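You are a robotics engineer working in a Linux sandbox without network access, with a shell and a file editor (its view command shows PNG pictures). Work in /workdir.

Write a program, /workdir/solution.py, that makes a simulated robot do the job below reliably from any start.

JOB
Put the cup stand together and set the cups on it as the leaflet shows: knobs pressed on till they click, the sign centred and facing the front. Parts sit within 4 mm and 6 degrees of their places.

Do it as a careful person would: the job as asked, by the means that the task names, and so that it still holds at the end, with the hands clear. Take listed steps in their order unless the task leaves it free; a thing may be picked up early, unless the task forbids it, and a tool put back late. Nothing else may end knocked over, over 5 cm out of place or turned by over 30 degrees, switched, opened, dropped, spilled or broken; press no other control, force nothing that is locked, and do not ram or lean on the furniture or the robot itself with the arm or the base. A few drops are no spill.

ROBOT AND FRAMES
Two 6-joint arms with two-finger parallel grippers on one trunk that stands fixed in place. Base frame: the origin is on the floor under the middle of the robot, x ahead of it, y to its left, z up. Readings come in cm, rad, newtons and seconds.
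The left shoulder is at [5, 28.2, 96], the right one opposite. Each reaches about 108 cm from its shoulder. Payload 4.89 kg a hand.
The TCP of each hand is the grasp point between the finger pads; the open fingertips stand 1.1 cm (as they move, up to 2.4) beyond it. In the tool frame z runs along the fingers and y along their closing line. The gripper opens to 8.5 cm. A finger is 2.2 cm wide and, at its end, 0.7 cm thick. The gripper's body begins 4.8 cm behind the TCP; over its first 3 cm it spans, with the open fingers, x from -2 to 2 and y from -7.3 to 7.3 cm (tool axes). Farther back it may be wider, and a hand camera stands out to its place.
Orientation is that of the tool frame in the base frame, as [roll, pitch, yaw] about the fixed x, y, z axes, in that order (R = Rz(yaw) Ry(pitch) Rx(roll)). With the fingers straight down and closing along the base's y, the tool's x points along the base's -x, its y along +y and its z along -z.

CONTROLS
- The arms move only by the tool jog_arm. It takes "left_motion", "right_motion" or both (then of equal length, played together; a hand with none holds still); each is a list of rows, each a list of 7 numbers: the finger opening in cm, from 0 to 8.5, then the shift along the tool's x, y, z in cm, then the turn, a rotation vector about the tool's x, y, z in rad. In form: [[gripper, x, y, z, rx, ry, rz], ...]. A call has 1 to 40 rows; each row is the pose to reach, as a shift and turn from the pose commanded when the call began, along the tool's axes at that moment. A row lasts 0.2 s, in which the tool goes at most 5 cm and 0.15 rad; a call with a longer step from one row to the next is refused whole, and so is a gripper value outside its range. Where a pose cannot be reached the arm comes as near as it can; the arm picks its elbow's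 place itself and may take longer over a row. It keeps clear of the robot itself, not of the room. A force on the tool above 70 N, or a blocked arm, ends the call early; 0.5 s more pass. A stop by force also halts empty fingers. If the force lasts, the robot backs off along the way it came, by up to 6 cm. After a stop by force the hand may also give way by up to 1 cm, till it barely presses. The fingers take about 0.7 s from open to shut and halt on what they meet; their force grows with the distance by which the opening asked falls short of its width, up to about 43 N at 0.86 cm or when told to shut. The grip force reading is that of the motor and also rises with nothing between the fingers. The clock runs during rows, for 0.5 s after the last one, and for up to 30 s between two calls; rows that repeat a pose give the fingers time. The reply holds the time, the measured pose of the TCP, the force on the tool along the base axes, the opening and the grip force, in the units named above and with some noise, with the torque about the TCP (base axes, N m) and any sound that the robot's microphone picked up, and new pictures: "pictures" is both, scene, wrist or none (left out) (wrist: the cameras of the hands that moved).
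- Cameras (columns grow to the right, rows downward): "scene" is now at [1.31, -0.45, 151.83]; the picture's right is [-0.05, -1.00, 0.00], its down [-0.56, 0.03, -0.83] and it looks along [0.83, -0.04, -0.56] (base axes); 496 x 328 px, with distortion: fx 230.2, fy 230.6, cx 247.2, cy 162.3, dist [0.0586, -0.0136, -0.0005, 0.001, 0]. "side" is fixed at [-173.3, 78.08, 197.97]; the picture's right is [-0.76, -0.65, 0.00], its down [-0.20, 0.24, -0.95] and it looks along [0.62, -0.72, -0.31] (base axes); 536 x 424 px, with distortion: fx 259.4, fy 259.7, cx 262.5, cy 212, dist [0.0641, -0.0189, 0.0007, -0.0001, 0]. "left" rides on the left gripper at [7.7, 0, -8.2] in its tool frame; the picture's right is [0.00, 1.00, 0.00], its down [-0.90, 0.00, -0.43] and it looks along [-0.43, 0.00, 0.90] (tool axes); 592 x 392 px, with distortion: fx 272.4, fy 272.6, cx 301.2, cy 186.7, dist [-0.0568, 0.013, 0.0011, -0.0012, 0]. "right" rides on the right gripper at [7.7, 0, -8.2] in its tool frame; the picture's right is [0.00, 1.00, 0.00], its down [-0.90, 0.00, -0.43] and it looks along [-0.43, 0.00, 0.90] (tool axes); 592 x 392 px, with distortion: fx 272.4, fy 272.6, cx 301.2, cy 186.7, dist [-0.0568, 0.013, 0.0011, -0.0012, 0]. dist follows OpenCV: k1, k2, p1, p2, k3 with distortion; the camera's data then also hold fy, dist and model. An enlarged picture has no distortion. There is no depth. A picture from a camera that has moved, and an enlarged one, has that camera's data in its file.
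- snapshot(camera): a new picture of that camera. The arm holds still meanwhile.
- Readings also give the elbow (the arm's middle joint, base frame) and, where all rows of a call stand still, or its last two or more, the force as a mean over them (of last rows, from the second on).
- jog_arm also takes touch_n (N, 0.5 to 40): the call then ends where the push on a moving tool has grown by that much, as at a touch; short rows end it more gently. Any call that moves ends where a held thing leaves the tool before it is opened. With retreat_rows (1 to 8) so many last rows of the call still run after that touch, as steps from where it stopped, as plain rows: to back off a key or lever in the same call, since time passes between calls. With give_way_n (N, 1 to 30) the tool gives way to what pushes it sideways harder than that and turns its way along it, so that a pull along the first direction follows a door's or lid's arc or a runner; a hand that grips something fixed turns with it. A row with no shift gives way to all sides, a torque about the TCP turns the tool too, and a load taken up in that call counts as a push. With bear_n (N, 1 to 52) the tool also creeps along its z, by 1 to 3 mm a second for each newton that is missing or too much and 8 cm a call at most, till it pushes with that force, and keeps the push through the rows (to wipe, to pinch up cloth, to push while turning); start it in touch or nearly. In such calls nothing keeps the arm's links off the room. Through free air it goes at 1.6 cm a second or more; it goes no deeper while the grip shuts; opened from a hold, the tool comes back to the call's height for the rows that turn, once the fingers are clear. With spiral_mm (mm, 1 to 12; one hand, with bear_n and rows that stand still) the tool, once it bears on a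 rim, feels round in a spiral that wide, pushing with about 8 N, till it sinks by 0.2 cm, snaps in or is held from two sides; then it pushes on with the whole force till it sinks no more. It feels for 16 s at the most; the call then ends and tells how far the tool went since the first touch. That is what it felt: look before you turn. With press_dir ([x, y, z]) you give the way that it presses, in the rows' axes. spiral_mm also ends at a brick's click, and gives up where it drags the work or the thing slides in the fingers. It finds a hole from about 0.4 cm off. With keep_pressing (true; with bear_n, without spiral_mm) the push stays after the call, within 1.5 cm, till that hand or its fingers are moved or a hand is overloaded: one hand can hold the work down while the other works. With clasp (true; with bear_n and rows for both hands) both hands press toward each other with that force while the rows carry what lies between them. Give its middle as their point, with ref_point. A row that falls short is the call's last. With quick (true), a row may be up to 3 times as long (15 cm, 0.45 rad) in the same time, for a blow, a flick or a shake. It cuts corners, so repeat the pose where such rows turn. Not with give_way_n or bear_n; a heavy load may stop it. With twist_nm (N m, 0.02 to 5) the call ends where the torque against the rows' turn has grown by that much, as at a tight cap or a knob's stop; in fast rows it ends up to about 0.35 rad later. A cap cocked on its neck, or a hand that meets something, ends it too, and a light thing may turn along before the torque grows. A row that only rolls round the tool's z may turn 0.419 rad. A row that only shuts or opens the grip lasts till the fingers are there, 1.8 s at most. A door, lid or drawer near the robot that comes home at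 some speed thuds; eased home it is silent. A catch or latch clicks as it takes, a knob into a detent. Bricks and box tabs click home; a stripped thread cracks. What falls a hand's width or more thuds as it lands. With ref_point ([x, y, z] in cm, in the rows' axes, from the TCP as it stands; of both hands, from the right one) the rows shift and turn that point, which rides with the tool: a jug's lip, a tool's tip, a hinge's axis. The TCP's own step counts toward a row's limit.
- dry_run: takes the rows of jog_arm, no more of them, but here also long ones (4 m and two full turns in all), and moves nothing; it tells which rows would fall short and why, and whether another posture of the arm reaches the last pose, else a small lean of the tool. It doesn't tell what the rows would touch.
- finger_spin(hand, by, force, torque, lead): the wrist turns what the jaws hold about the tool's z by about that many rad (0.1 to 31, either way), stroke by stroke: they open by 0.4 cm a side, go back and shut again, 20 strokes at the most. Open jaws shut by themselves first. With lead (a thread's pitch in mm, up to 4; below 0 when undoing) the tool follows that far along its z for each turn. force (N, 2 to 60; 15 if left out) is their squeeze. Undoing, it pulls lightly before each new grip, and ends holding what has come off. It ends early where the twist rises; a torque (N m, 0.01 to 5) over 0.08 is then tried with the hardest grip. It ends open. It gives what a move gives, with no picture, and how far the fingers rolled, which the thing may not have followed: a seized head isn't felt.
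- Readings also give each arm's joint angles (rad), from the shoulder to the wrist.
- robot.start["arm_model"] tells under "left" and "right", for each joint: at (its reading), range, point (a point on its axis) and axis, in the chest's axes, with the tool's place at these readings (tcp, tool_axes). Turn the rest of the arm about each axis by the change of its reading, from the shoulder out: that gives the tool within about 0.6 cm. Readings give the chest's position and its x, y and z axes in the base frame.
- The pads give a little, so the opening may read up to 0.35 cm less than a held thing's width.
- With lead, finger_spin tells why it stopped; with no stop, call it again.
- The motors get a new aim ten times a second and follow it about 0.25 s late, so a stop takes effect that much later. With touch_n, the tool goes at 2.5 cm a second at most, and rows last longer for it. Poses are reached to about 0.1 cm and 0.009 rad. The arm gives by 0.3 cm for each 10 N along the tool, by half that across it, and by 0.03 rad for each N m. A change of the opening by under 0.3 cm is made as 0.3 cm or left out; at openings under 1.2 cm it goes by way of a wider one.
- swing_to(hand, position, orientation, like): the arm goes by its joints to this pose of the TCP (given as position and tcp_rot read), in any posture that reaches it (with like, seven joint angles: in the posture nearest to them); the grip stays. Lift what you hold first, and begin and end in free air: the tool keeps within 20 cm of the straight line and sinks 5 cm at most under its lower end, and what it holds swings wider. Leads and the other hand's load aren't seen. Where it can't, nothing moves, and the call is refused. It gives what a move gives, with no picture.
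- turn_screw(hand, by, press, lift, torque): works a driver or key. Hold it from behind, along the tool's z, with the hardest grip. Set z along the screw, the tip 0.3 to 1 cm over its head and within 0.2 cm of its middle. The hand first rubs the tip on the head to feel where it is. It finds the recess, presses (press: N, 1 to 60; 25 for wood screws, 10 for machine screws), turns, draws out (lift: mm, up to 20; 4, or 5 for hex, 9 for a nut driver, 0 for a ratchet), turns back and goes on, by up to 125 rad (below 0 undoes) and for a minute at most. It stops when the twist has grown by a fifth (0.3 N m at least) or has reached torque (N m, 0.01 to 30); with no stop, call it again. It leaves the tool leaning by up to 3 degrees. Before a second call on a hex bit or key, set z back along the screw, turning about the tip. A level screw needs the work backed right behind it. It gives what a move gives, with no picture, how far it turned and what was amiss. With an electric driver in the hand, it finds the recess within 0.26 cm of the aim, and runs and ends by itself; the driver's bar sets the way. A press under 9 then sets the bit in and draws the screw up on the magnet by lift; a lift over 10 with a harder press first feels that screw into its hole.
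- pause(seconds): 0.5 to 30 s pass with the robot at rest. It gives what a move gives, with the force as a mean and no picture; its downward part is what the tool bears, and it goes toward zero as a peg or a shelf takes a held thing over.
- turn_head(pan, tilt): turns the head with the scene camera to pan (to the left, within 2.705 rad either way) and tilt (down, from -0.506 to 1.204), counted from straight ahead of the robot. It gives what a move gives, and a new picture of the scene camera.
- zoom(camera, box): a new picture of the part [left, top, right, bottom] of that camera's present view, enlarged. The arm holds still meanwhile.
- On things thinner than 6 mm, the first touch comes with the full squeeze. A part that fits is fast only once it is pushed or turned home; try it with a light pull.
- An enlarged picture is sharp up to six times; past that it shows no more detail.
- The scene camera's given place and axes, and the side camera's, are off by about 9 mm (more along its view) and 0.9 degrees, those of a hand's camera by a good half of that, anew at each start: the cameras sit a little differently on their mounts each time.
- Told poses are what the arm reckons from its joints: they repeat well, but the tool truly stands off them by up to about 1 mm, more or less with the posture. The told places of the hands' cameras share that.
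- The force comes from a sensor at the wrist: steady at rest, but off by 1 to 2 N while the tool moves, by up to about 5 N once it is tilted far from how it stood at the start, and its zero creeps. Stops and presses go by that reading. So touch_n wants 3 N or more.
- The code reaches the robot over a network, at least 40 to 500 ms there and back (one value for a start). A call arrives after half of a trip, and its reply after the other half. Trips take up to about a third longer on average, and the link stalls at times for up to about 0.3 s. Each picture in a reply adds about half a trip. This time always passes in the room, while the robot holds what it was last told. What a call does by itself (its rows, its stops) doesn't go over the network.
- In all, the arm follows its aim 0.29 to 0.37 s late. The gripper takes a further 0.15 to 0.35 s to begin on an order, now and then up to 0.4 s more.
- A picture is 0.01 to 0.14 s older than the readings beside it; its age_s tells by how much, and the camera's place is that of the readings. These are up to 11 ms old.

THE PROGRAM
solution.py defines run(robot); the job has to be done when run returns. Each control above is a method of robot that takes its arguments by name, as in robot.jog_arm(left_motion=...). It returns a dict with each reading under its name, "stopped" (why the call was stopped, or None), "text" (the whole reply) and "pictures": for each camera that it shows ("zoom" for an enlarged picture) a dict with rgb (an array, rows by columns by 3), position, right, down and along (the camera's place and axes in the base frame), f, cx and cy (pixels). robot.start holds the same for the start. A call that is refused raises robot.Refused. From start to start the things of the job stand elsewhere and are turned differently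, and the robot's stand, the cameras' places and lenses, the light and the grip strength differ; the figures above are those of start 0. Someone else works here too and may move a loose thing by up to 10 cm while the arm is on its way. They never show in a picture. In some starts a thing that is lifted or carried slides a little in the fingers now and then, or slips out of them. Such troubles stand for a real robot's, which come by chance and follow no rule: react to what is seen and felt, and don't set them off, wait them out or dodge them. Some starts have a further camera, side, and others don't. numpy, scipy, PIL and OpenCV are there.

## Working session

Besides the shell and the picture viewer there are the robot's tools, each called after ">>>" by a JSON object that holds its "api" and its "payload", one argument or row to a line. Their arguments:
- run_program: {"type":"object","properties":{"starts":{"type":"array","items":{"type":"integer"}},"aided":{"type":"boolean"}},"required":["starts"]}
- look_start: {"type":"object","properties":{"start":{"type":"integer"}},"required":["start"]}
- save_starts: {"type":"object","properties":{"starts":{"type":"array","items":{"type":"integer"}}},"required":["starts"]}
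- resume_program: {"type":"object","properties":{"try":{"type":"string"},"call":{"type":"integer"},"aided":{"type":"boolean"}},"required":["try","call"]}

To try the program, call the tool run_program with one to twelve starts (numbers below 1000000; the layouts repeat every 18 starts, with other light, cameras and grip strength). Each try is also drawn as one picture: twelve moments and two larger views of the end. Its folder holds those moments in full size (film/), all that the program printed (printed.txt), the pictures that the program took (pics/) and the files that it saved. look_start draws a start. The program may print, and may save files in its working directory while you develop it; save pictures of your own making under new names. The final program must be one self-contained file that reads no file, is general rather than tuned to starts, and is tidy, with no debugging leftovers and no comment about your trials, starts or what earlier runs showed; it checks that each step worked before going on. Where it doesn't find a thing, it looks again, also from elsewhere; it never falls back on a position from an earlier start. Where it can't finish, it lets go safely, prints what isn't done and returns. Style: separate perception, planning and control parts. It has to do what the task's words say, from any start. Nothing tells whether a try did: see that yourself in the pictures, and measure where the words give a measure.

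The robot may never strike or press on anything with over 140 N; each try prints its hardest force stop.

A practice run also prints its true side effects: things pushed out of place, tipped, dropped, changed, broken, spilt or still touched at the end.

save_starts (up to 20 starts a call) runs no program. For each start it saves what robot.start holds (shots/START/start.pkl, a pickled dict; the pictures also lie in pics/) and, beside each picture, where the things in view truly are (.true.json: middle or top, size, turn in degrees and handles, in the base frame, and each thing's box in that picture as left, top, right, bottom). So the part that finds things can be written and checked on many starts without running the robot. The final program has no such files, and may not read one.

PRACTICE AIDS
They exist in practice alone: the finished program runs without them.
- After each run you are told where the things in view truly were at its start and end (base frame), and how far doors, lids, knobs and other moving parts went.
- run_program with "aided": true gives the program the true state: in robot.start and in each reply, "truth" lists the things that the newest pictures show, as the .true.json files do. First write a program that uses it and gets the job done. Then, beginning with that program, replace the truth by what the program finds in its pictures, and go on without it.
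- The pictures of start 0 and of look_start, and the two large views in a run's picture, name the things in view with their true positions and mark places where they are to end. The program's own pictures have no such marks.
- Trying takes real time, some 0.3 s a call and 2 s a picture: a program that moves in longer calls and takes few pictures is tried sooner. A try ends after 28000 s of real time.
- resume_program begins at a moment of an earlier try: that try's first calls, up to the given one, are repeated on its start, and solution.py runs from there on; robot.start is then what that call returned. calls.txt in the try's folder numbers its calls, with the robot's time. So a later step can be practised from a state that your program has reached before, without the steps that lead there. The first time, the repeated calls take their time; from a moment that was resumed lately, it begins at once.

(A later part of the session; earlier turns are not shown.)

```bash
cd /workdir/dev; wc -l src/*.py; cat src/a_geometry.py src/b_parts.py
```

```text
   328 src/a_geometry.py
   190 src/b_parts.py
    61 src/c_picture.py
   127 src/d1_fit.py
   193 src/d2_search.py
   352 src/d3_scene.py
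   131 src/e_arm.py
   323 src/f1_grips.py
    35 src/f2_views.py
   115 src/g_control.py
   422 src/h_job.py
  2277 total
"""Puts the cup stand together and sets the cups on it.

Lengths are in cm, angles in rad, forces in N.  A pose is a 4 x 4 matrix.
The file has five parts: geometry, perception, planning, control and the job.
"""
import collections
import contextlib
import copy
import functools
import itertools
import math
from dataclasses import dataclass, field

import cv2
import numpy as np
from scipy.spatial.transform import Rotation

# =============================================================================
# GEOMETRY
# =============================================================================

UP = np.array([0.0, 0.0, 1.0])
QUARTER = math.pi / 2


def pose(position=(0, 0, 0), rotation=None):
    matrix = np.eye(4)
    matrix[:3, 3] = position
    if rotation is not None:
        matrix[:3, :3] = rotation
    return matrix


def turn(vector):
    """The rotation matrix of a rotation vector."""
    return cv2.Rodrigues(np.asarray(vector, float))[0]


def turn_vector(rotation):
    return Rotation.from_matrix(rotation).as_rotvec()


def twist(vector):
    """The pose of a shift and a rotation vector."""
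    return pose(vector[:3], turn(vector[3:6]))


def shift(x=0.0, y=0.0, z=0.0):
    return pose((x, y, z))


def upright(x, y, z, yaw=0.0):
    return pose((x, y, z), turn((0, 0, yaw)))


def inverse(matrix):
    return pose(-matrix[:3, :3].T @ matrix[:3, 3], matrix[:3, :3].T)


def rigid(matrix):
    """The pose without the skew that rounding leaves."""
    u, _, v = np.linalg.svd(matrix[:3, :3])
    return pose(matrix[:3, 3], u @ v)


def apply(matrix, points):
    return np.asarray(points, float) @ matrix[:3, :3].T + matrix[:3, 3]


def about(pivot, motion):
    """The motion, given in the pivot's frame, in the frame of the room."""
    return pivot @ motion @ inverse(pivot)


def yaw_of(matrix):
    return math.atan2(matrix[1, 0], matrix[0, 0])


def lean_of(matrix):
    return math.acos(min(1.0, matrix[2, 2]))


def wrap(angle, period=2 * math.pi):
    return (angle + period / 2) % period - period / 2


def norm(vector):
    return float(np.linalg.norm(vector))


def unit(vectors):
    vectors = np.asarray(vectors, float)
    return vectors / np.maximum(np.linalg.norm(vectors, axis=-1, keepdims=True), 1e-9)


def apart(a, b):
    """The distance between two poses, seen from above."""
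    return norm(a[:2, 3] - b[:2, 3])


@dataclass
class Solid:
    """A union of boxes: the poses of their middles and their half sizes."""
    poses: np.ndarray
    halves: np.ndarray

    @staticmethod
    def of(*spans):
        """From the x, y and z ranges of each box."""
        spans = np.array(spans, float).reshape(-1, 3, 2)
        poses = np.tile(np.eye(4), (len(spans), 1, 1))
        poses[:, :3, 3] = spans.mean(2)
        return Solid(poses, np.abs(spans[..., 1] - spans[..., 0]) / 2)

    @staticmethod
    def round(radius, low, high):
        """An eight-sided stand-in for an upright cylinder."""
        bar = Solid.of(((-radius, radius), (-0.414 * radius, 0.414 * radius), (low, high)))
        return Solid.union(bar.moved(upright(0, 0, 0, k * math.pi / 4)) for k in range(4))

    @staticmethod
    def union(solids):
        solids = [Solid.of(), *solids]
        return Solid(np.concatenate([s.poses for s in solids]), np.concatenate([s.halves for s in solids]))

    def __add__(self, other):
        return Solid.union((self, other))

    def moved(self, matrix):
        return Solid(matrix @ self.poses, self.halves)

    def grown(self, margin):
        return Solid(self.poses, self.halves + margin)

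    def corners(self):
        signs = np.array(list(itertools.product((-1, 1), repeat=3)))
        arms = np.einsum("nij,nkj->nki", self.poses[:, :3, :3], signs * self.halves[:, None])
        return (arms + self.poses[:, None, :3, 3]).reshape(-1, 3)

    def contains(self, points):
        local = (points - self.poses[:, None, :3, 3]) @ self.poses[:, :3, :3]
        return (np.abs(local) <= self.halves[:, None]).all(-1).any(0)

    def hides(self, eye, points):
        """For each point, whether a box lies between it and the eye."""
        start = np.einsum("ni,nij->nj", eye - self.poses[:, :3, 3], self.poses[:, :3, :3])[:, None]
        ray = (points - eye) @ self.poses[:, :3, :3]
        ray = np.where(np.abs(ray) < 1e-9, 1e-9, ray)
        a, b = (-self.halves[:, None] - start) / ray, (self.halves[:, None] - start) / ray
        enter, leave = np.minimum(a, b).max(-1), np.maximum(a, b).min(-1)
        return ((enter < leave) & (enter < 1) & (leave > 0)).any(0)

    def gap(self, other, enough=5.0):
        """The clearance from another solid, below zero where they overlap."""
        def extent(solid):
            return np.einsum("nij,nj->ni", np.abs(solid.poses[:, :3, :3]), solid.halves)

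        offset = other.poses[None, :, :3, 3] - self.poses[:, None, :3, 3]
        i, j = np.nonzero((np.abs(offset) - extent(self)[:, None] - extent(other)[None]).max(-1) < enough)
        if not len(i):
            return enough
        a, b = self.poses[i, :3, :3], other.poses[j, :3, :3]
        a_rows, b_rows = a.transpose(0, 2, 1), b.transpose(0, 2, 1)
        axes = unit(np.hstack([a_rows, b_rows, np.cross(a_rows[:, :, None], b_rows[:, None]).reshape(-1, 9, 3)]))
        split = (np.abs(axes @ offset[i, j, :, None]) - np.abs(axes @ a) @ self.halves[i, :, None]
                 - np.abs(axes @ b) @ other.halves[j, :, None])[..., 0]
        split[np.linalg.norm(axes, axis=2) < 0.5] = -np.inf
        return min(enough, float(split.max(1).min()))


# An edge sample is one row: its middle, half of its extent, the normals of the
# two faces that meet there, a vector to its outer side, the tone of that side
# (1 lighter, -1 darker, 0 either) and its weight.
MID, EXTENT, FACE_A, FACE_B, OUTWARD = (slice(k, k + 3) for k in range(0, 15, 3))
TONE, WEIGHT = 15, 16


def edge(a, b, face_a, face_b, outward=None, tone=0, weight=1.0, step=0.8):
    a, b = np.array(a, float), np.array(b, float)
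    length = norm(b - a)
    count = max(1, round(length / step))
    trim = min(0.12 / length, 0.2)
    rows = np.zeros((count, 17))
    rows[:, MID] = a + (trim + (np.arange(count)[:, None] + 0.5) / count * (1 - 2 * trim)) * (b - a)
    rows[:, EXTENT] = (b - a) * (1 - 2 * trim) / count * 0.45
    rows[:, FACE_A], rows[:, FACE_B] = face_a, face_b
    rows[:, OUTWARD] = unit(np.add(face_a, face_b) if outward is None else outward)
    rows[:, TONE], rows[:, WEIGHT] = tone, weight
    return rows


def prism_edges(outline, axis, low, high, tone=0, step=0.8, bevel=0.0):
    """Edges of an anticlockwise outline that is drawn out along a coordinate axis."""
    def lift(point, height):
        return np.roll([height, *point], axis)

    rows = []
    outline = np.array(outline, float)
    ways = unit(np.roll(outline, -1, 0) - outline)
    faces = [lift((way[1], -way[0]), 0) for way in ways]
    for k, (a, b) in enumerate(zip(outline, np.roll(outline, -1, 0))):
        for height, sign in ((low, -1), (high, 1)):
            rows.append(edge(lift(a, height), lift(b, height), faces[k], lift((0, 0), sign), None, tone, 1, step))
        if ways[k - 1, 0] * ways[k, 1] > ways[k - 1, 1] * ways[k, 0]:
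            rows.append(edge(lift(a, low), lift(a, high), faces[k - 1], faces[k], None, tone, 1, step))
    rows = np.vstack(rows)
    rows[:, MID] -= bevel * rows[:, OUTWARD]
    return rows


def box_edges(x, y, z, **options):
    return prism_edges([(x[0], y[0]), (x[1], y[0]), (x[1], y[1]), (x[0], y[1])], 2, *z, **options)


def stress_ends(rows, axis):
    """Splits the samples across a long part in three, as they alone tell where it is lengthwise."""
    across = rows[:, EXTENT][:, axis] == 0
    thirds = np.repeat(rows[across], 3, 0)
    thirds[:, MID] += np.tile((-0.8, 0, 0.8), across.sum())[:, None] * thirds[:, EXTENT]
    thirds[:, EXTENT] /= 2
    return np.vstack([rows[~across], thirds])


def hollow_edges(x, y, z, weight=1.0, step=0.8):
    """The rim of a dark rectangular hollow in an upward face."""
    corners = np.array([(x[0], y[0], z), (x[1], y[0], z), (x[1], y[1], z), (x[0], y[1], z)], float)
    return np.vstack([edge(a, b, UP, UP, np.cross(b - a, UP), 1, weight, step)
                      for a, b in zip(corners, np.roll(corners, -1, 0))])


def ring_edges(centre, radius, wall=0, cap=1, tone=0, weight=1.0, count=20):
    """A level circle: on a flat face, or where a cap meets a wall that faces outward."""
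    angles = (np.arange(count) + 0.5) * 2 * math.pi / count
    out = np.stack([np.cos(angles), np.sin(angles), 0 * angles], 1)
    rows = np.zeros((count, 17))
    rows[:, MID] = np.array(centre) + radius * out
    rows[:, EXTENT] = np.cross(UP, out) * radius * 2 / count
    rows[:, FACE_A] = cap * UP
    rows[:, FACE_B] = out if wall else cap * UP
    rows[:, OUTWARD], rows[:, TONE], rows[:, WEIGHT] = out, tone, weight
    return rows


def lathe_edges(centre, profile, eye, tone=0, weight=1.0, count=24):
    """The outline, seen from the eye, of a body turned from (radius, height) pairs; hollow stretches are left out."""
    angles = np.arange(48) * 2 * math.pi / 48
    circle = np.stack([np.cos(angles), np.sin(angles), 0 * angles], 1)
    points = np.vstack([np.array(centre) + radius * circle + height * UP for radius, height in profile])
    along = unit(points.mean(0) - eye)
    across = unit(np.cross(along, (0.3, 0.5, 0.1)))
    frame = np.array([across, np.cross(along, across), along])
    seen = (points - eye) @ frame.T
    flat = seen[:, :2] / seen[:, 2:] * 1000
    order = cv2.convexHull(flat.astype(np.float32), returnPoints=False)[:, 0]
    order = np.append(order, order[0])
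    way = np.append(0, np.cumsum(np.linalg.norm(np.diff(flat[order], axis=0), axis=1)))

    def at(offset):
        marks = (np.arange(count) + 0.5 + offset) / count * way[-1]
        return np.stack([np.interp(marks, way, points[order, k]) for k in range(3)], 1)

    rows = np.zeros((count, 17))
    rows[:, MID], rows[:, EXTENT] = at(0), (at(0.3) - at(-0.3)) / 2
    rows[:, FACE_A] = rows[:, FACE_B] = -along
    outward = unit(np.cross(rows[:, EXTENT], rows[:, MID] - eye))
    rows[:, OUTWARD] = outward * np.sign((outward * (rows[:, MID] - points.mean(0))).sum(1))[:, None]
    rows[:, TONE], rows[:, WEIGHT] = tone, weight
    x, y, z = (rows[:, MID] - centre).T
    radii, heights = np.transpose(profile)
    return rows[np.hypot(x, y) < np.interp(z, heights, radii) + 0.04]


def moved_edges(rows, matrix):
    rows = rows.copy()
    rows[:, :TONE] = (rows[:, :TONE].reshape(-1, 3) @ matrix[:3, :3].T).reshape(-1, TONE)
    rows[:, MID] += matrix[:3, 3]
    return rows


@dataclass(eq=False)
class Shape:
    """A part's form in its own frame, whose origin is the middle of its underside."""
    name: str
    solid: Solid
    edges: np.ndarray = field(default_factory=lambda: np.zeros((0, 17)))
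    lathes: list = field(default_factory=list)
    screen: Solid = None
    symmetry: int = 1

    def __post_init__(self):
        self.screen = self.screen or self.solid.grown(-0.06)
        self.corners = self.solid.corners()

    def outline(self, place, eye):
        """The edge samples that show from the eye while the part is at that place."""
        eye = apply(inverse(place), eye)
        rows = np.vstack([self.edges] + [lathe_edges(c, profile, eye, *rest) for c, profile, *rest in self.lathes])
        sight = unit(eye - rows[:, MID])
        a, b = (rows[:, FACE_A] * sight).sum(1), (rows[:, FACE_B] * sight).sum(1)
        crease = (a > 0) & (b > 0) & ((rows[:, FACE_A] * rows[:, FACE_B]).sum(1) < 0.9)
        keep = (np.maximum(a, b) > 0) & ~(crease & (np.minimum(a, b) < 0.25))
        rows[crease, TONE] = 0
        rows[crease, WEIGHT] *= 0.3
        return moved_edges(rows[keep & ~self.screen.hides(eye, rows[:, MID])], place)


@dataclass(eq=False)
class Thing:
    shape: Shape
    pose: np.ndarray
    colour: str = ""

    @property
    def name(self):
        return f"{self.colour} {self.shape.name}".strip()

    def solid(self):
        return self.shape.solid.moved(self.pose)

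    def corners(self):
        return apply(self.pose, self.shape.corners)

    def middle(self):
        corners = self.shape.corners
        return apply(self.pose, (corners.min(0) + corners.max(0)) / 2)

    def moved(self, motion):
        return Thing(self.shape, motion @ self.pose, self.colour)


# ---- The kit.  In every part's frame, y points to the back of the stand. ----

STEPS = ((-6.0, 3.0), (0.0, 6.5), (6.0, 10.0))
PEG_RADIUS, PEG_HEIGHT = 0.4, 2.2
SLOT_DEPTH = 2.25


def make_base():
    size = ((-13.5, 13.5), (-11.75, 11.75), (0, 2))
    edges = [box_edges(*size, bevel=0.01)]
    for x in (-10, 10):
        edges.append(hollow_edges((x - 0.82, x + 0.82), (-10.52, 7.52), 2))
        edges.append(hollow_edges((x - 0.82, x + 0.82), (8.88, 10.52), 2, step=0.5))
    return Shape("base", Solid.of(size), np.vstack(edges))


def make_side():
    outline = [(-9, 0), (9, 0)] + [(y + end, top) for y, top in STEPS[::-1] for end in (3, -3)]
    treads = [edge((-0.7, y + end, top), (0.7, y + end, top), UP, UP, (0, end, 0), step=0.3)
              for y, top in STEPS for end in (-2.98, 2.98)]
    edges = np.vstack([prism_edges(outline, 0, -0.8, 0.8, bevel=0.02), *treads])
    body = Solid.of(*[((-0.8, 0.8), (y - 3, 9), (0, top)) for y, top in STEPS])
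    pegs = Solid.of(*[((-0.4, 0.4), (y - 0.4, y + 0.4), (top, top + PEG_HEIGHT)) for y, top in STEPS])
    profile = [(PEG_RADIUS, 0), (PEG_RADIUS, PEG_HEIGHT - 0.3), (0.22, PEG_HEIGHT)]
    lathes = [((0, y, top), profile, -1, 1.0, 14) for y, top in STEPS]
    return Shape("side", body + pegs, edges, lathes, body.grown(-0.06) + pegs.grown(-0.14))


def make_shelf():
    size = ((-13, 13), (-2.8, 2.8), (0, 1.2))
    edges = [box_edges(*size, tone=-1, bevel=0.02)]
    for sign in (-1, 1):
        edges.append(ring_edges((10 * sign, 0, 1.2), 0.43, tone=1, count=10))
        edges.append(ring_edges((4 * sign, 0, 1.2), 1.625, weight=0.6))
    return Shape("shelf", Solid.of(size), np.vstack(edges), symmetry=2)


def make_knob():
    profile = [(0.89, 0), (0.89, 1.6), (0.86, 1.75), (0.77, 1.88), (0.65, 1.97), (0.5, 2.0)]
    return Shape("knob", Solid.round(0.9, 0, 2), lathes=[((0, 0, 0), profile, 1)],
                 screen=Solid.round(0.7, 0.05, 1.8), symmetry=24)


def make_post():
    outline = [(-0.8, 0), (0.8, 0), (0.8, 19), (0.28, 19), (0.28, 19 - SLOT_DEPTH),
               (-0.28, 19 - SLOT_DEPTH), (-0.28, 19), (-0.8, 19)]
    across = (-0.8, 0.8)
    solid = Solid.of((across, across, (0, 19 - SLOT_DEPTH)), (across, (-0.8, -0.28), (0, 19)),
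                     (across, (0.28, 0.8), (0, 19)))
    return Shape("post", solid, stress_ends(prism_edges(outline, 0, *across, bevel=0.03, step=0.7), 2), symmetry=2)


def make_sign():
    section, front = ((-0.25, 0.25), (0, 5.5)), (0, -1, 0)
    border = [edge((x + 0.05 * side, -0.25, 0.5), (x + 0.05 * side, -0.25, 5), front, front, (side, 0, 0), 1, step=0.5)
              for x in (-12.06, 12.06) for side in (-1, 1)]
    edges = np.vstack([stress_ends(box_edges((-12.45, 12.45), *section, bevel=0.01), 0), *border])
    return Shape("sign", Solid.of(((-12.5, 12.5), *section)), edges)


def make_cup():
    profile = [(1.48, 0), (1.48, 0.35), (2.2, 1.3), (2.5, 3.0), (2.48, 3.1), (2.38, 3.2)]
    near_lip = ring_edges((0, 0, 3.17), 2.21, wall=1, cap=0, count=30)
    return Shape("cup", Solid.round(2.5, 0, 3.2), near_lip, [((0, 0, 0), profile, 0, 1.0, 48)],
                 Solid.round(1.75, 1.0, 2.6), symmetry=24)


def make_block(name, size):
    return Shape(name, Solid.of(size), box_edges(*size))


BASE, SIDE, SHELF, KNOB, POST, SIGN, CUP = (
    make_base(), make_side(), make_shelf(), make_knob(), make_post(), make_sign(), make_cup())
RACK = make_block("rack", ((-5.2, 5.2), (-16, 10), (0, 2.5)))
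HOLDER = make_block("sign holder", ((-13.5, 13.5), (-1.8, 1.8), (0, 1.8)))
LEAFLET_FOOT = make_block("leaflet", ((-21.5, 21.5), (-2, 2), (0, 0.4)))
LEAFLET = Shape("leaflet", Solid.of(((-21, 21), (0, 4), (0, 30))).moved(pose((0, -2, 0), turn((-0.4, 0, 0)))))

# What comes packed in the rack and in the holder, and where.
PACKED = {
    RACK: [(SIDE, shift(x, 0, 1.5)) for x in (-2.8, 2.8)] + [(POST, shift(x, -13, 0.5)) for x in (-2.8, 2.8)],
    HOLDER: [(SIGN, shift(0, 0, 0.6))],
}


def resting(shape, roll=0.0, pitch=0.0, spin=0.0):
    """The pose in which the part, turned so, lies on a level surface with its middle over the origin."""
    place = pose(rotation=turn((roll, pitch, 0)) @ turn((0, 0, spin)))
    corners = apply(place, shape.corners)
    return shift(*-(corners.min(0) + corners.max(0))[:2] / 2, -corners[:, 2].min()) @ place


# The ways in which a part may come to lie besides upright.
FALLEN = {
    SIDE: [resting(SIDE, pitch=QUARTER), resting(SIDE, pitch=-QUARTER)],
    SHELF: [],
    KNOB: [resting(KNOB, pitch=QUARTER), resting(KNOB, pitch=math.pi)],
    POST: [resting(POST, pitch=QUARTER), resting(POST, pitch=QUARTER, spin=QUARTER)],
    SIGN: [resting(SIGN, roll=-QUARTER), resting(SIGN, roll=QUARTER)],
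    CUP: [shift(z=-0.45) @ resting(CUP, pitch=1.4), resting(CUP, pitch=math.pi)],
}


@dataclass(eq=False)
class Seat:
    """Where the leaflet puts a part, in the frame of the base, and how deep it goes in.

    A part that leans by more than the seat allows has caught on its rim.
    """
    shape: Shape
    pose: np.ndarray
    depth: float
    colour: str = ""
    lean: float = 0.06
    part: Thing = None

    @property
    def name(self):
        return f"{self.colour} {self.shape.name}".strip()


def leaflet_steps():
    """The steps of the leaflet, each a list of seats."""
    shelves = [shift(0, y - 1.5, 1.2 + top) for y, top in STEPS]
    steps = [
        [Seat(SIDE, shift(x, -1.5, 1.2), 0.8, lean=0.023) for x in (-10, 10)],
        [Seat(SHELF, shelf, PEG_HEIGHT) for shelf in shelves],
        [Seat(KNOB, shelf @ shift(x, 0, 1.2), 1.0) for shelf in shelves[::-1] for x in (-10, 10)],
        [Seat(POST, shift(x, 9.7, 0.4), 1.6) for x in (-10, 10)],
        [Seat(SIGN, shift(0, 9.7, 19.4 - SLOT_DEPTH), SLOT_DEPTH)],
    ]
    for colour, shelf in zip(("red", "white", "green"), shelves[::-1]):
        steps.append([Seat(CUP, shelf @ shift(x, 0, 0.8), 0.4, colour) for x in (-4, 4)])
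    return steps


# ---- The robot ----

SHOULDERS = {"left": np.array([6.0, 42.0, 96.0]), "right": np.array([6.0, -42.0, 96.0])}
UPPER_ARM, FOREARM, WRIST_OFFSET, WRIST_LINK, HAND_LENGTH = 42.5, 39.2, 13.4, 10.0, 24.2
ROLL_LIMIT, SIDEWAYS_LIMIT = 2.95, 0.87
WIDE = 8.5
FINGERS_DOWN = np.diag([-1.0, 1.0, -1.0])
CAMERA = pose((7.68, 0, -8.13), np.array([[0, -0.9032, -0.4293], [1, 0, 0], [0, -0.4293, 0.9032]]))


def fingertip(opening):
    """How far the fingers reach beyond the TCP."""
    return math.sqrt(5.7 ** 2 - (opening / 2 - 0.63) ** 2) - 3.3


def fingers(opening):
    half, tip = opening / 2, fingertip(opening)
    knuckle = max(half + 3.3, 5.2)
    spans = [((-2, 2), (-3.8, 3.8), (-8, -4.8))]
    for sign in (-1, 1):
        spans += [((-1.1, 1.1), (sign * half, sign * (half + 0.75)), (tip - 0.7, tip)),
                  ((-1.1, 1.1), (sign * half, sign * (half + 1.3)), (tip - 4, tip - 0.7)),
                  ((-1.4, 1.4), (sign * half, sign * (1.1 * half + 2.9)), (tip - 5.8, tip - 3.9)),
                  ((-2, 2), (sign * min(half, 3), sign * knuckle), (tip - 8, tip - 5.8)),
                  ((-2, 2), (sign * min(half, 3), sign * 7), (-8.5, tip - 8))]
    return Solid.of(*spans)


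def pad_edges(opening):
    """The edges of the finger pads that the hand's own camera sees."""
    half, tip = opening / 2, fingertip(opening)
    x, y, z = np.eye(3)
    rows = np.vstack([
        edge((1.08, half + 0.17, tip - 3.5), (1.08, half + 0.17, tip - 0.4), x, x, -y, -1, step=0.4),
        edge((1.08, half + 0.72, tip - 3.5), (1.08, half + 0.72, tip - 0.4), x, x, y, step=0.4),
        edge((1.08, half + 0.15, tip - 0.28), (1.08, half + 0.75, tip - 0.28), x, x, z, step=0.15),
        edge((1.08, half + 0.15, tip - 3.71), (1.08, half + 0.75, tip - 3.71), x, x, -z, -1, step=0.15),
        edge((-1.05, half, tip - 3.4), (-1.05, half, tip - 0.7), x, x, -x, 1, step=0.4)])
    return np.vstack([rows, moved_edges(rows, np.diag([1, -1, 1, 1]))])


HAND_BODY = Solid.of(((-3.8, 3.8), (-3.8, 3.8), (-24, -8)), ((-5.6, -3.3), (-2, 2), (-12.5, -8.2)),
                     ((6.5, 10.1), (-1.9, 1.9), (-11.4, -7.6)), ((3.7, 7), (-0.6, 0.6), (-13, -10)))


def gripper(opening):
    return fingers(opening) + HAND_BODY


def hand_pose(position, yaw=0.0, tilt=0.0):
    """Fingers down, then swung by the tilt away from the camera's side, then turned by the yaw."""
    return pose(position, turn((0, 0, yaw)) @ FINGERS_DOWN @ turn((0, -tilt, 0)))
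```

```bash
cd /workdir/dev; cat src/h_job.py
```

```text
# =============================================================================
# THE JOB
# =============================================================================

TRIES = 8
LOOK_HEIGHT = 4.5
LOW = 17.0


class Job:
    def __init__(self, robot):
        self.hands = [Hand(robot, side) for side in ("left", "right")]
        self.scene, self.missed = Scene(0.0), None

    def do(self):
        """Fills the first empty seat, again and again.  After a setback it frees the hands and looks anew."""
        tries, trouble = collections.Counter(), None
        while True:
            seat = next(iter(self.scene.empty_seats()), None)
            tries[seat] += 1
            if tries[seat] > TRIES:
                raise trouble or Setback("the work does not get on")
            try:
                if not self.scene.things:
                    self.survey()
                elif trouble or not seat:
                    self.free_hands()
                    self.look_again()
                seat, trouble = next(iter(self.scene.empty_seats()), None), None
                if not seat:
                    return
                self.fill(seat)
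            except Setback as setback:
                trouble = setback

    def finish(self):
        """Leaves both hands empty and clear, as far as that can be done."""
        self.free_hands()
        for hand in self.hands:
            with contextlib.suppress(Setback):
                self.rest(hand)

    # ---- Getting about ----

    def go(self, hand, goal):
        """Takes a free way to the goal, and feels its way on the last stretch down among the things."""
        body = hand.body()
        route = hand.arm.route(hand.pose, goal, body, self.scene.obstacles(hand.load), 2 if hand.load else 4)
        if route is None:
            raise Setback("there is no free way")
        route, descent = [hand.pose] + route, []
        while (len(route) > 1 and route[-1][2, 3] < route[-2][2, 3] - 0.3
               and body.moved(route[-1]).corners()[:, 2].min() < self.scene.height + LOW):
            descent.insert(0, route.pop())
        if route[1:] and not hand.follow(route[1:]) or descent and not hand.follow(descent, touch_n=2.5 * TOUCH):
            raise Setback(hand.stopped)
        if norm(hand.pose[:3, 3] - goal[:3, 3]) > 1:
            raise Setback("the arm fell short")

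    def rest(self, hand):
        if apart(hand.pose, rest_pose(hand.arm)) > 1:
            self.go(hand, rest_pose(hand.arm))

    def travel(self, hand, goal):
        for other in self.hands:
            if other is not hand:
                self.rest(other)
        self.go(hand, goal)

    def free_hands(self):
        for hand, step in itertools.product(self.hands, (self.put_back, self.lay_down)):
            with contextlib.suppress(Setback):
                step(hand)

    # ---- Looking ----

    def look_at(self, hand, point, yaw, distance, tilt, points=None):
        floor = max(thing.corners()[:, 2].max() for thing in self.scene.things) + 2
        self.travel(hand, view_pose(hand.arm, point, yaw, distance, tilt, floor))
        return hand.picture(points)

    def survey(self):
        """Finds the table and all that is on it, and calibrates the hands' cameras on the base."""
        pictures, albums = [], []
        for hand in self.hands:
            hand.mount = np.eye(4)
            hand.rise(SAFE_HEIGHT - 2 - hand.pose[2, 3], 4.0)
            for place in survey_poses(hand.arm):
                hand.move(place, 4.0)
                pictures.append(hand.picture())
            hand.move(rest_pose(hand.arm), 4.0)
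        scene = self.scene = Scene(table_height(pictures))
        for hand in self.hands:
            albums.append([picture for picture in pictures if picture.hand is hand])
            hand.table_tint = table_tint(albums[-1], scene.height)
        survey = Survey(pictures, scene.height)
        scene.table = survey.table_outline()
        for scene.base in base_sightings(survey, scene):
            if calibrate(scene.base, [album + self.look_round_base(album[0].hand) for album in albums]):
                break
        else:
            raise Setback("the base was not found")
        scene.height, scene.centre, scene.things = scene.base.pose[2, 3], scene.base.pose[:2, 3].copy(), [scene.base]
        survey = Survey(pictures, scene.height)
        scene.table = survey.table_outline()
        scene.leaflet = find_leaflet(survey, scene)
        find_packed(survey, scene)
        find_laid_out(survey, scene)
        scene.bare = survey.bare_table() | covered(Solid.union(thing.solid().grown(2.5) for thing in scene.things))
        self.search(pictures)

    def look_round_base(self, hand):
        base, pictures = self.scene.base, []
        for view in BASE_VIEWS:
            hand.move(view_pose(hand.arm, base.pose[:3, 3], *view, self.scene.height + 24), 4.0)
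            pictures.append(hand.picture(base.corners()))
        hand.move(rest_pose(hand.arm), 4.0)
        return pictures

    def look_again(self):
        pictures = []
        for hand in self.hands:
            for place in survey_poses(hand.arm):
                self.travel(hand, place)
                pictures.append(hand.picture())
        refresh(self.scene, pictures)
        self.search(pictures)

    def search(self, pictures):
        """Looks, from more and more places, for the parts that are missing, and takes a look at the sign's face and ends."""
        scene = self.scene
        for hand in (None, *self.hands):
            if hand and any(missing(scene, seat) for seat in scene.seats):
                views = search_views(hand.arm, np.append(scene.centre, scene.height))
                pictures = pictures + [self.look_at(hand, *view) for view in views]
            for seat in scene.seats:
                if missing(scene, seat) and seat is next(s for s in scene.seats if s.name == seat.name):
                    self.find_strays(Survey(pictures, scene.height), seat)
        for sign in scene.others(*scene.stand()):
            if sign.shape is SIGN:
                picture = self.look_at(self.hands[1], sign.middle(), 0, 34, 0.5, sign.solid().grown(1.5).corners())
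                face_print(sign, picture)
                track(scene, [sign], [picture], ON_TABLE, 0.5, guesses=nudges(sign))

    def find_strays(self, survey, seat):
        """Takes a close look at each place where the pictures may show a missing part for the seat."""
        scene = self.scene
        find_packed(survey, scene)
        for thing in stray_sightings(survey, scene, seat)[:missing(scene, seat) + 2] if missing(scene, seat) else []:
            hand = min(self.hands, key=lambda hand: norm(hand.arm.shoulder - thing.middle()))
            around = thing.solid().grown(3.0).corners()
            pictures = [self.look_at(hand, thing.middle(), *view, around) for view in CHECK_VIEWS]
            if identify(scene, thing, pictures):
                scene.things.append(thing)
            if not missing(scene, seat):
                break

    # ---- Handling a part ----

    def take(self, transfer):
        hand, thing, grip = transfer.hand, transfer.thing, transfer.grip
        hand.grip = grip.opening
        self.travel(hand, hand.arm.drawn_in(shift(z=LOOK_HEIGHT) @ transfer.start @ grip.pose))
        if not track(self.scene, [thing], [hand.picture(thing.corners())], ON_TABLE, 0.8):
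            if thing.shape not in PACKED_DEPTH or thing is self.missed:
                self.scene.forget(thing)
            self.missed = thing
            raise Setback(f"the {thing.name} is not where it was")
        thing.pose = transfer.start = like_pose(thing.shape, thing.pose, transfer.start)
        hand.transfer = transfer
        hand.move(shift(z=3.0) @ thing.pose @ grip.pose, 1.0)
        if not hand.move(thing.pose @ grip.pose, 0.5, touch_n=TOUCH):
            raise Setback(f"the fingers met something beside the {thing.name}")
        hand.set_fingers(0)
        if not hand.holds():
            raise Setback(f"the fingers missed the {thing.name}")
        hand.load, hand.hold = thing, inverse(grip.pose)

    def lift(self, hand):
        if not hand.rise(lift_out(hand.load), 0.5) or not hand.holds():
            raise Setback(f"the {hand.load.name} did not come up")

    def check_hold(self, hand, pictures):
        """Measures how the part lies in the fingers.  False if the pictures do not tell."""
        if not hand.holds():
            raise Setback(f"the {hand.load.name} has left the fingers")
        found = track_load(self.scene, hand.load, pictures, hand.pads())
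        hand.hold = inverse(hand.pose) @ hand.load.pose
        return found

    def let_go(self, hand):
        opening, hand.load, hand.transfer = hand.transfer.grip.opening, None, None
        hand.set_fingers(opening)
        hand.move(hand.arm.drawn_in(shift(z=LOOK_HEIGHT) @ hand.pose, 0.5), 1.0)

    def lower(self, hand, home, depth):
        """Lowers the load, with care at the rim of a hollow so deep, until it rests.  Tells how far above home."""
        def proud():
            return hand.pose[2, 3] - home[2, 3]

        free = hand.sink(proud() - depth - 0.3) and hand.creep(proud() - max(depth - 0.5, 0)) and hand.sink(proud() + HOVER)
        if free or not hand.holds():
            raise Setback(f"the {hand.load.name} found nothing to rest on")
        return proud()

    def feel_in(self, hand, home, depth):
        """Feels about for the hollow until the load rests at home, or well below where it rested on the rim."""
        spots, heights = pecks(home), {}
        while spots:
            spot = spots.pop(0)
            hand.settle(shift(*spot, hand.pose[2, 3] - home[2, 3]) @ home)
            heights[spot] = self.lower(hand, home, depth)
            inside = np.clip(max(heights.values()) - depth / 2, 0.1 + depth / 4, 0.8 * depth)
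            if heights[spot] < inside:
                return True
            hand.rise(0.3 + depth * (heights[spot] < depth - 0.2), 0.4)
            spots = [tried for tried in heights if heights[tried] < inside] + spots
        return False

    def push_in(self, hand, home, depth):
        """Lowers the load until it rests, feels round in a spiral if that is on a rim, and presses it down.

        The sign may end higher than home, as it may have slid in the fingers unseen.
        """
        def proud():
            return hand.pose[2, 3] - home[2, 3]

        if hand.sink(proud() + HOVER) or not hand.holds():
            raise Setback(f"the {hand.load.name} found nothing to rest on")
        if proud() > depth - 0.25:
            hand.press(10, spiral_mm=3)
        if proud() > 0.3:
            hand.press(12, 1.0)
        return proud() < (0.85 if hand.load.shape is SIGN else 0.45) * depth

    def set_in(self, hand, home, depth):
        return (self.feel_in if hand.load.shape in (SIDE, POST, CUP) else self.push_in)(hand, home, depth)

    def put_down(self, hand, place, depth=0.0):
        """Sets the load down at the place, which may lie so deep in a hollow."""
        thing = hand.load
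        self.travel(hand, shift(z=depth + HOVER) @ place @ inverse(hand.hold))
        self.check_hold(hand, [hand.picture(thing.corners())])
        home = place @ inverse(hand.hold)
        hand.settle(shift(z=depth + HOVER) @ home)
        if thing.shape in PACKED_DEPTH and depth:
            down = self.set_in(hand, home, depth)
        else:
            down = not hand.sink(depth + HOVER + 0.5) and hand.pose[2, 3] < home[2, 3] + 1.0
        if not down:
            raise Setback(f"the {thing.name} cannot be set down")
        self.let_go(hand)
        thing.pose = place

    def put_back(self, hand):
        """Empties the hand: a part that it still holds goes back to where it came from."""
        if hand.load:
            hand.set_fingers(0)
            if hand.holds():
                hand.rise(3.0)
                return self.put_down(hand, hand.transfer.start, socket_depth(hand.load))
            self.scene.forget(hand.load)
        if hand.transfer:
            self.let_go(hand)

    def lay_down(self, hand):
        """Lowers what the hand holds until it rests on something, and lets go.  Where it ends is yet to be seen."""
        if hand.load:
            self.scene.forget(hand.load)
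            drop = hand.load.corners()[:, 2].min() - self.scene.height + 0.5
            hand.move(shift(z=-drop) @ hand.pose, 0.3, touch_n=TOUCH)
            self.let_go(hand)

    def set_aside(self, transfer):
        hand, thing = transfer.hand, transfer.thing
        self.take(transfer)
        self.lift(hand)
        self.put_down(hand, transfer.goal)
        if not track(self.scene, [thing], [hand.picture(thing.corners())], ON_TABLE, 0.8):
            self.scene.forget(thing)
            raise Setback(f"the {thing.name} is not where it was put")

    # ---- The base ----

    def place_base(self):
        scene = self.scene
        site = plan_site(scene, self.hands)
        later = scene.foreseen(site, scene.steps[2][-1])
        for knob in sorted(scene.loose(scene.steps[2][-1]), key=lambda thing: thing.pose[0, 3]):
            if knob in in_the_way(scene, site) or taking_cost(later, self.hands, knob, knob.pose) > 6:
                transfer = plan_parking(scene, self.hands, knob, swept(scene.base, site), later)
                if not transfer:
                    raise Setback("there is no room to set a knob aside")
                self.set_aside(transfer)
        if misfit(scene.base, site) < (0.5, 0.03):
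            return
        transfer = plan_slide(scene, self.hands, site)
        if not transfer:
            raise Setback("the base cannot be slid")
        hand = transfer.hand
        self.take(transfer)
        hand.follow([place @ inverse(hand.hold) for place in slide(scene.base.pose, site, 0.6)[1:]])
        self.let_go(hand)
        scene.base.pose = site
        pictures = [self.look_at(hand, site[:3, 3], *view) for view in BASE_VIEWS[:2]]
        if not relocate(scene, [scene.base], Survey(pictures, scene.height)):
            raise Setback("the base is not where it was slid")

    # ---- Filling a seat ----

    def fill(self, seat):
        """Fills the seat, or takes one step toward that.  What lies loose on the stand is dealt with first."""
        scene = self.scene
        if missing(scene, seat):
            raise Setback(f"a {seat.name} was not found")
        riders = scene.riders()
        if not riders and scene.stand() == [scene.base]:
            self.place_base()
        things = [thing for thing in scene.loose(seat) if thing in riders or not riders]
        transfer = things and plan_seat(scene, self.hands, seat, things)
        if transfer:
            return self.bring(transfer, seat)
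        detours = [plan_stopover(scene, self.hands, thing, seat) for thing in things]
        detours += [plan_parking(scene, self.hands, thing, Solid.of(), scene) for thing in riders if not things]
        if not any(detours):
            raise Setback(f"the {seat.name} cannot be brought to its seat")
        self.set_aside(min(filter(None, detours), key=lambda transfer: transfer.cost))

    def bring(self, transfer, seat):
        hand, thing = transfer.hand, transfer.thing
        self.take(transfer)
        self.lift(hand)
        above = shift(z=seat.depth + HOVER) @ transfer.goal
        self.travel(hand, above @ inverse(hand.hold))
        for _ in range(3):
            if not self.line_up(hand, seat):
                self.look_from_higher(hand, seat)
            if self.insert(hand, seat):
                break
        else:
            raise Setback(f"the {seat.name} does not go in")
        self.let_go(hand)
        thing.pose = like_pose(seat.shape, self.scene.place_of(seat), thing.pose)
        if not (seat.shape is KNOB and hand.sounds or self.sits_well(hand, seat, thing)):
            raise Setback(f"the {seat.name} is not seen to sit well")
        seat.part = thing

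    def aim(self, hand, seat, height=0.0):
        """The tool's pose at which the held part would be so high over its seat."""
        place = self.scene.place_of(seat) @ shift(z=height)
        return like_pose(seat.shape, place, hand.load.pose) @ inverse(hand.hold)

    def measure(self, hand, seat, spread=SETTLED, slack=0.4):
        """Sees in one picture how the part lies in the fingers and where the stand is.  False if it does not tell."""
        scene, place = self.scene, self.scene.place_of(seat)
        around = np.vstack([hand.load.corners(), Solid.of(((-4, 4), (-4, 4), (-2, 0))).moved(place).corners()])
        pictures = [hand.picture(around)]
        return self.check_hold(hand, pictures) and track(scene, scene.stand(), pictures, spread, slack, place)

    def line_up(self, hand, seat):
        """Brings the held part to just above its seat.  False if the pictures are of no help in that."""
        for _ in range(3):
            if not self.measure(hand, seat):
                return False
            goal = self.aim(hand, seat, seat.depth + HOVER)
            off, angle = misfit(hand.load, goal @ hand.hold)
            hand.settle(goal)
            if off < 0.3 and angle < 0.04:
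                break
        return True

    def look_from_higher(self, hand, seat):
        self.go(hand, hand.arm.drawn_in(self.aim(hand, seat, seat.depth + HOVER + 6)))
        if not self.measure(hand, seat, ON_TABLE, 0.8):
            raise Setback(f"the {seat.name} and its seat cannot be made out")
        self.go(hand, self.aim(hand, seat, seat.depth + HOVER))

    def insert(self, hand, seat):
        """Lowers the part into its seat and presses it home.  False, with the part lifted again, if it does not go in."""
        home, hand.sounds = self.aim(hand, seat), ""
        done = self.set_in(hand, home, seat.depth)
        proud = hand.pose[2, 3] - home[2, 3]
        if not done:
            hand.rise(seat.depth + HOVER - proud, 0.4)
        elif seat.shape is KNOB:
            for force in (20, 35, 52):
                if not hand.sounds:
                    hand.press(force, 1.4)
        elif seat.shape is not CUP and proud > 0.15:
            hand.press(12, 1.0)
        return done

    def sits_well(self, hand, seat, thing):
        """Looks at the part, from one place after another, until it is seen to sit well."""
        scene, pictures = self.scene, []
        points = np.vstack([thing.corners(), Solid.of(((-7, 7), (-7, 7), (0, 0))).moved(thing.pose).corners()])
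        for view in CHECK_VIEWS:
            pictures.append(self.look_at(hand, points.mean(0), *view, points))
            if seat.shape in (POST, SIGN) and len(pictures) < 2 or not track(scene, scene.stand(), pictures, ON_TABLE, 1.0):
                continue
            place = thing.pose = like_pose(seat.shape, scene.place_of(seat), thing.pose)
            guesses = {CUP: tilts(thing, 0.14), SIGN: nudges(thing)}.get(seat.shape, [])
            if track(scene, [thing], pictures, IN_SEAT, 0.5, guesses=guesses) and is_seated(seat, place, thing):
                thing.pose = thing.pose if seat.shape in (POST, SIGN) else place
                return True
        if not identify(scene, thing, pictures):
            scene.forget(thing)
        return False


def run(robot):
    job = Job(robot)
    try:
        job.do()
    except Setback as setback:
        print(f"Stopped, because {setback}.")
    job.finish()
    undone = collections.Counter(seat.name for seat in job.scene.empty_seats())
    if undone:
        print("Not in place:", ", ".join(f"{count} x {name}" for name, count in undone.items()))
```

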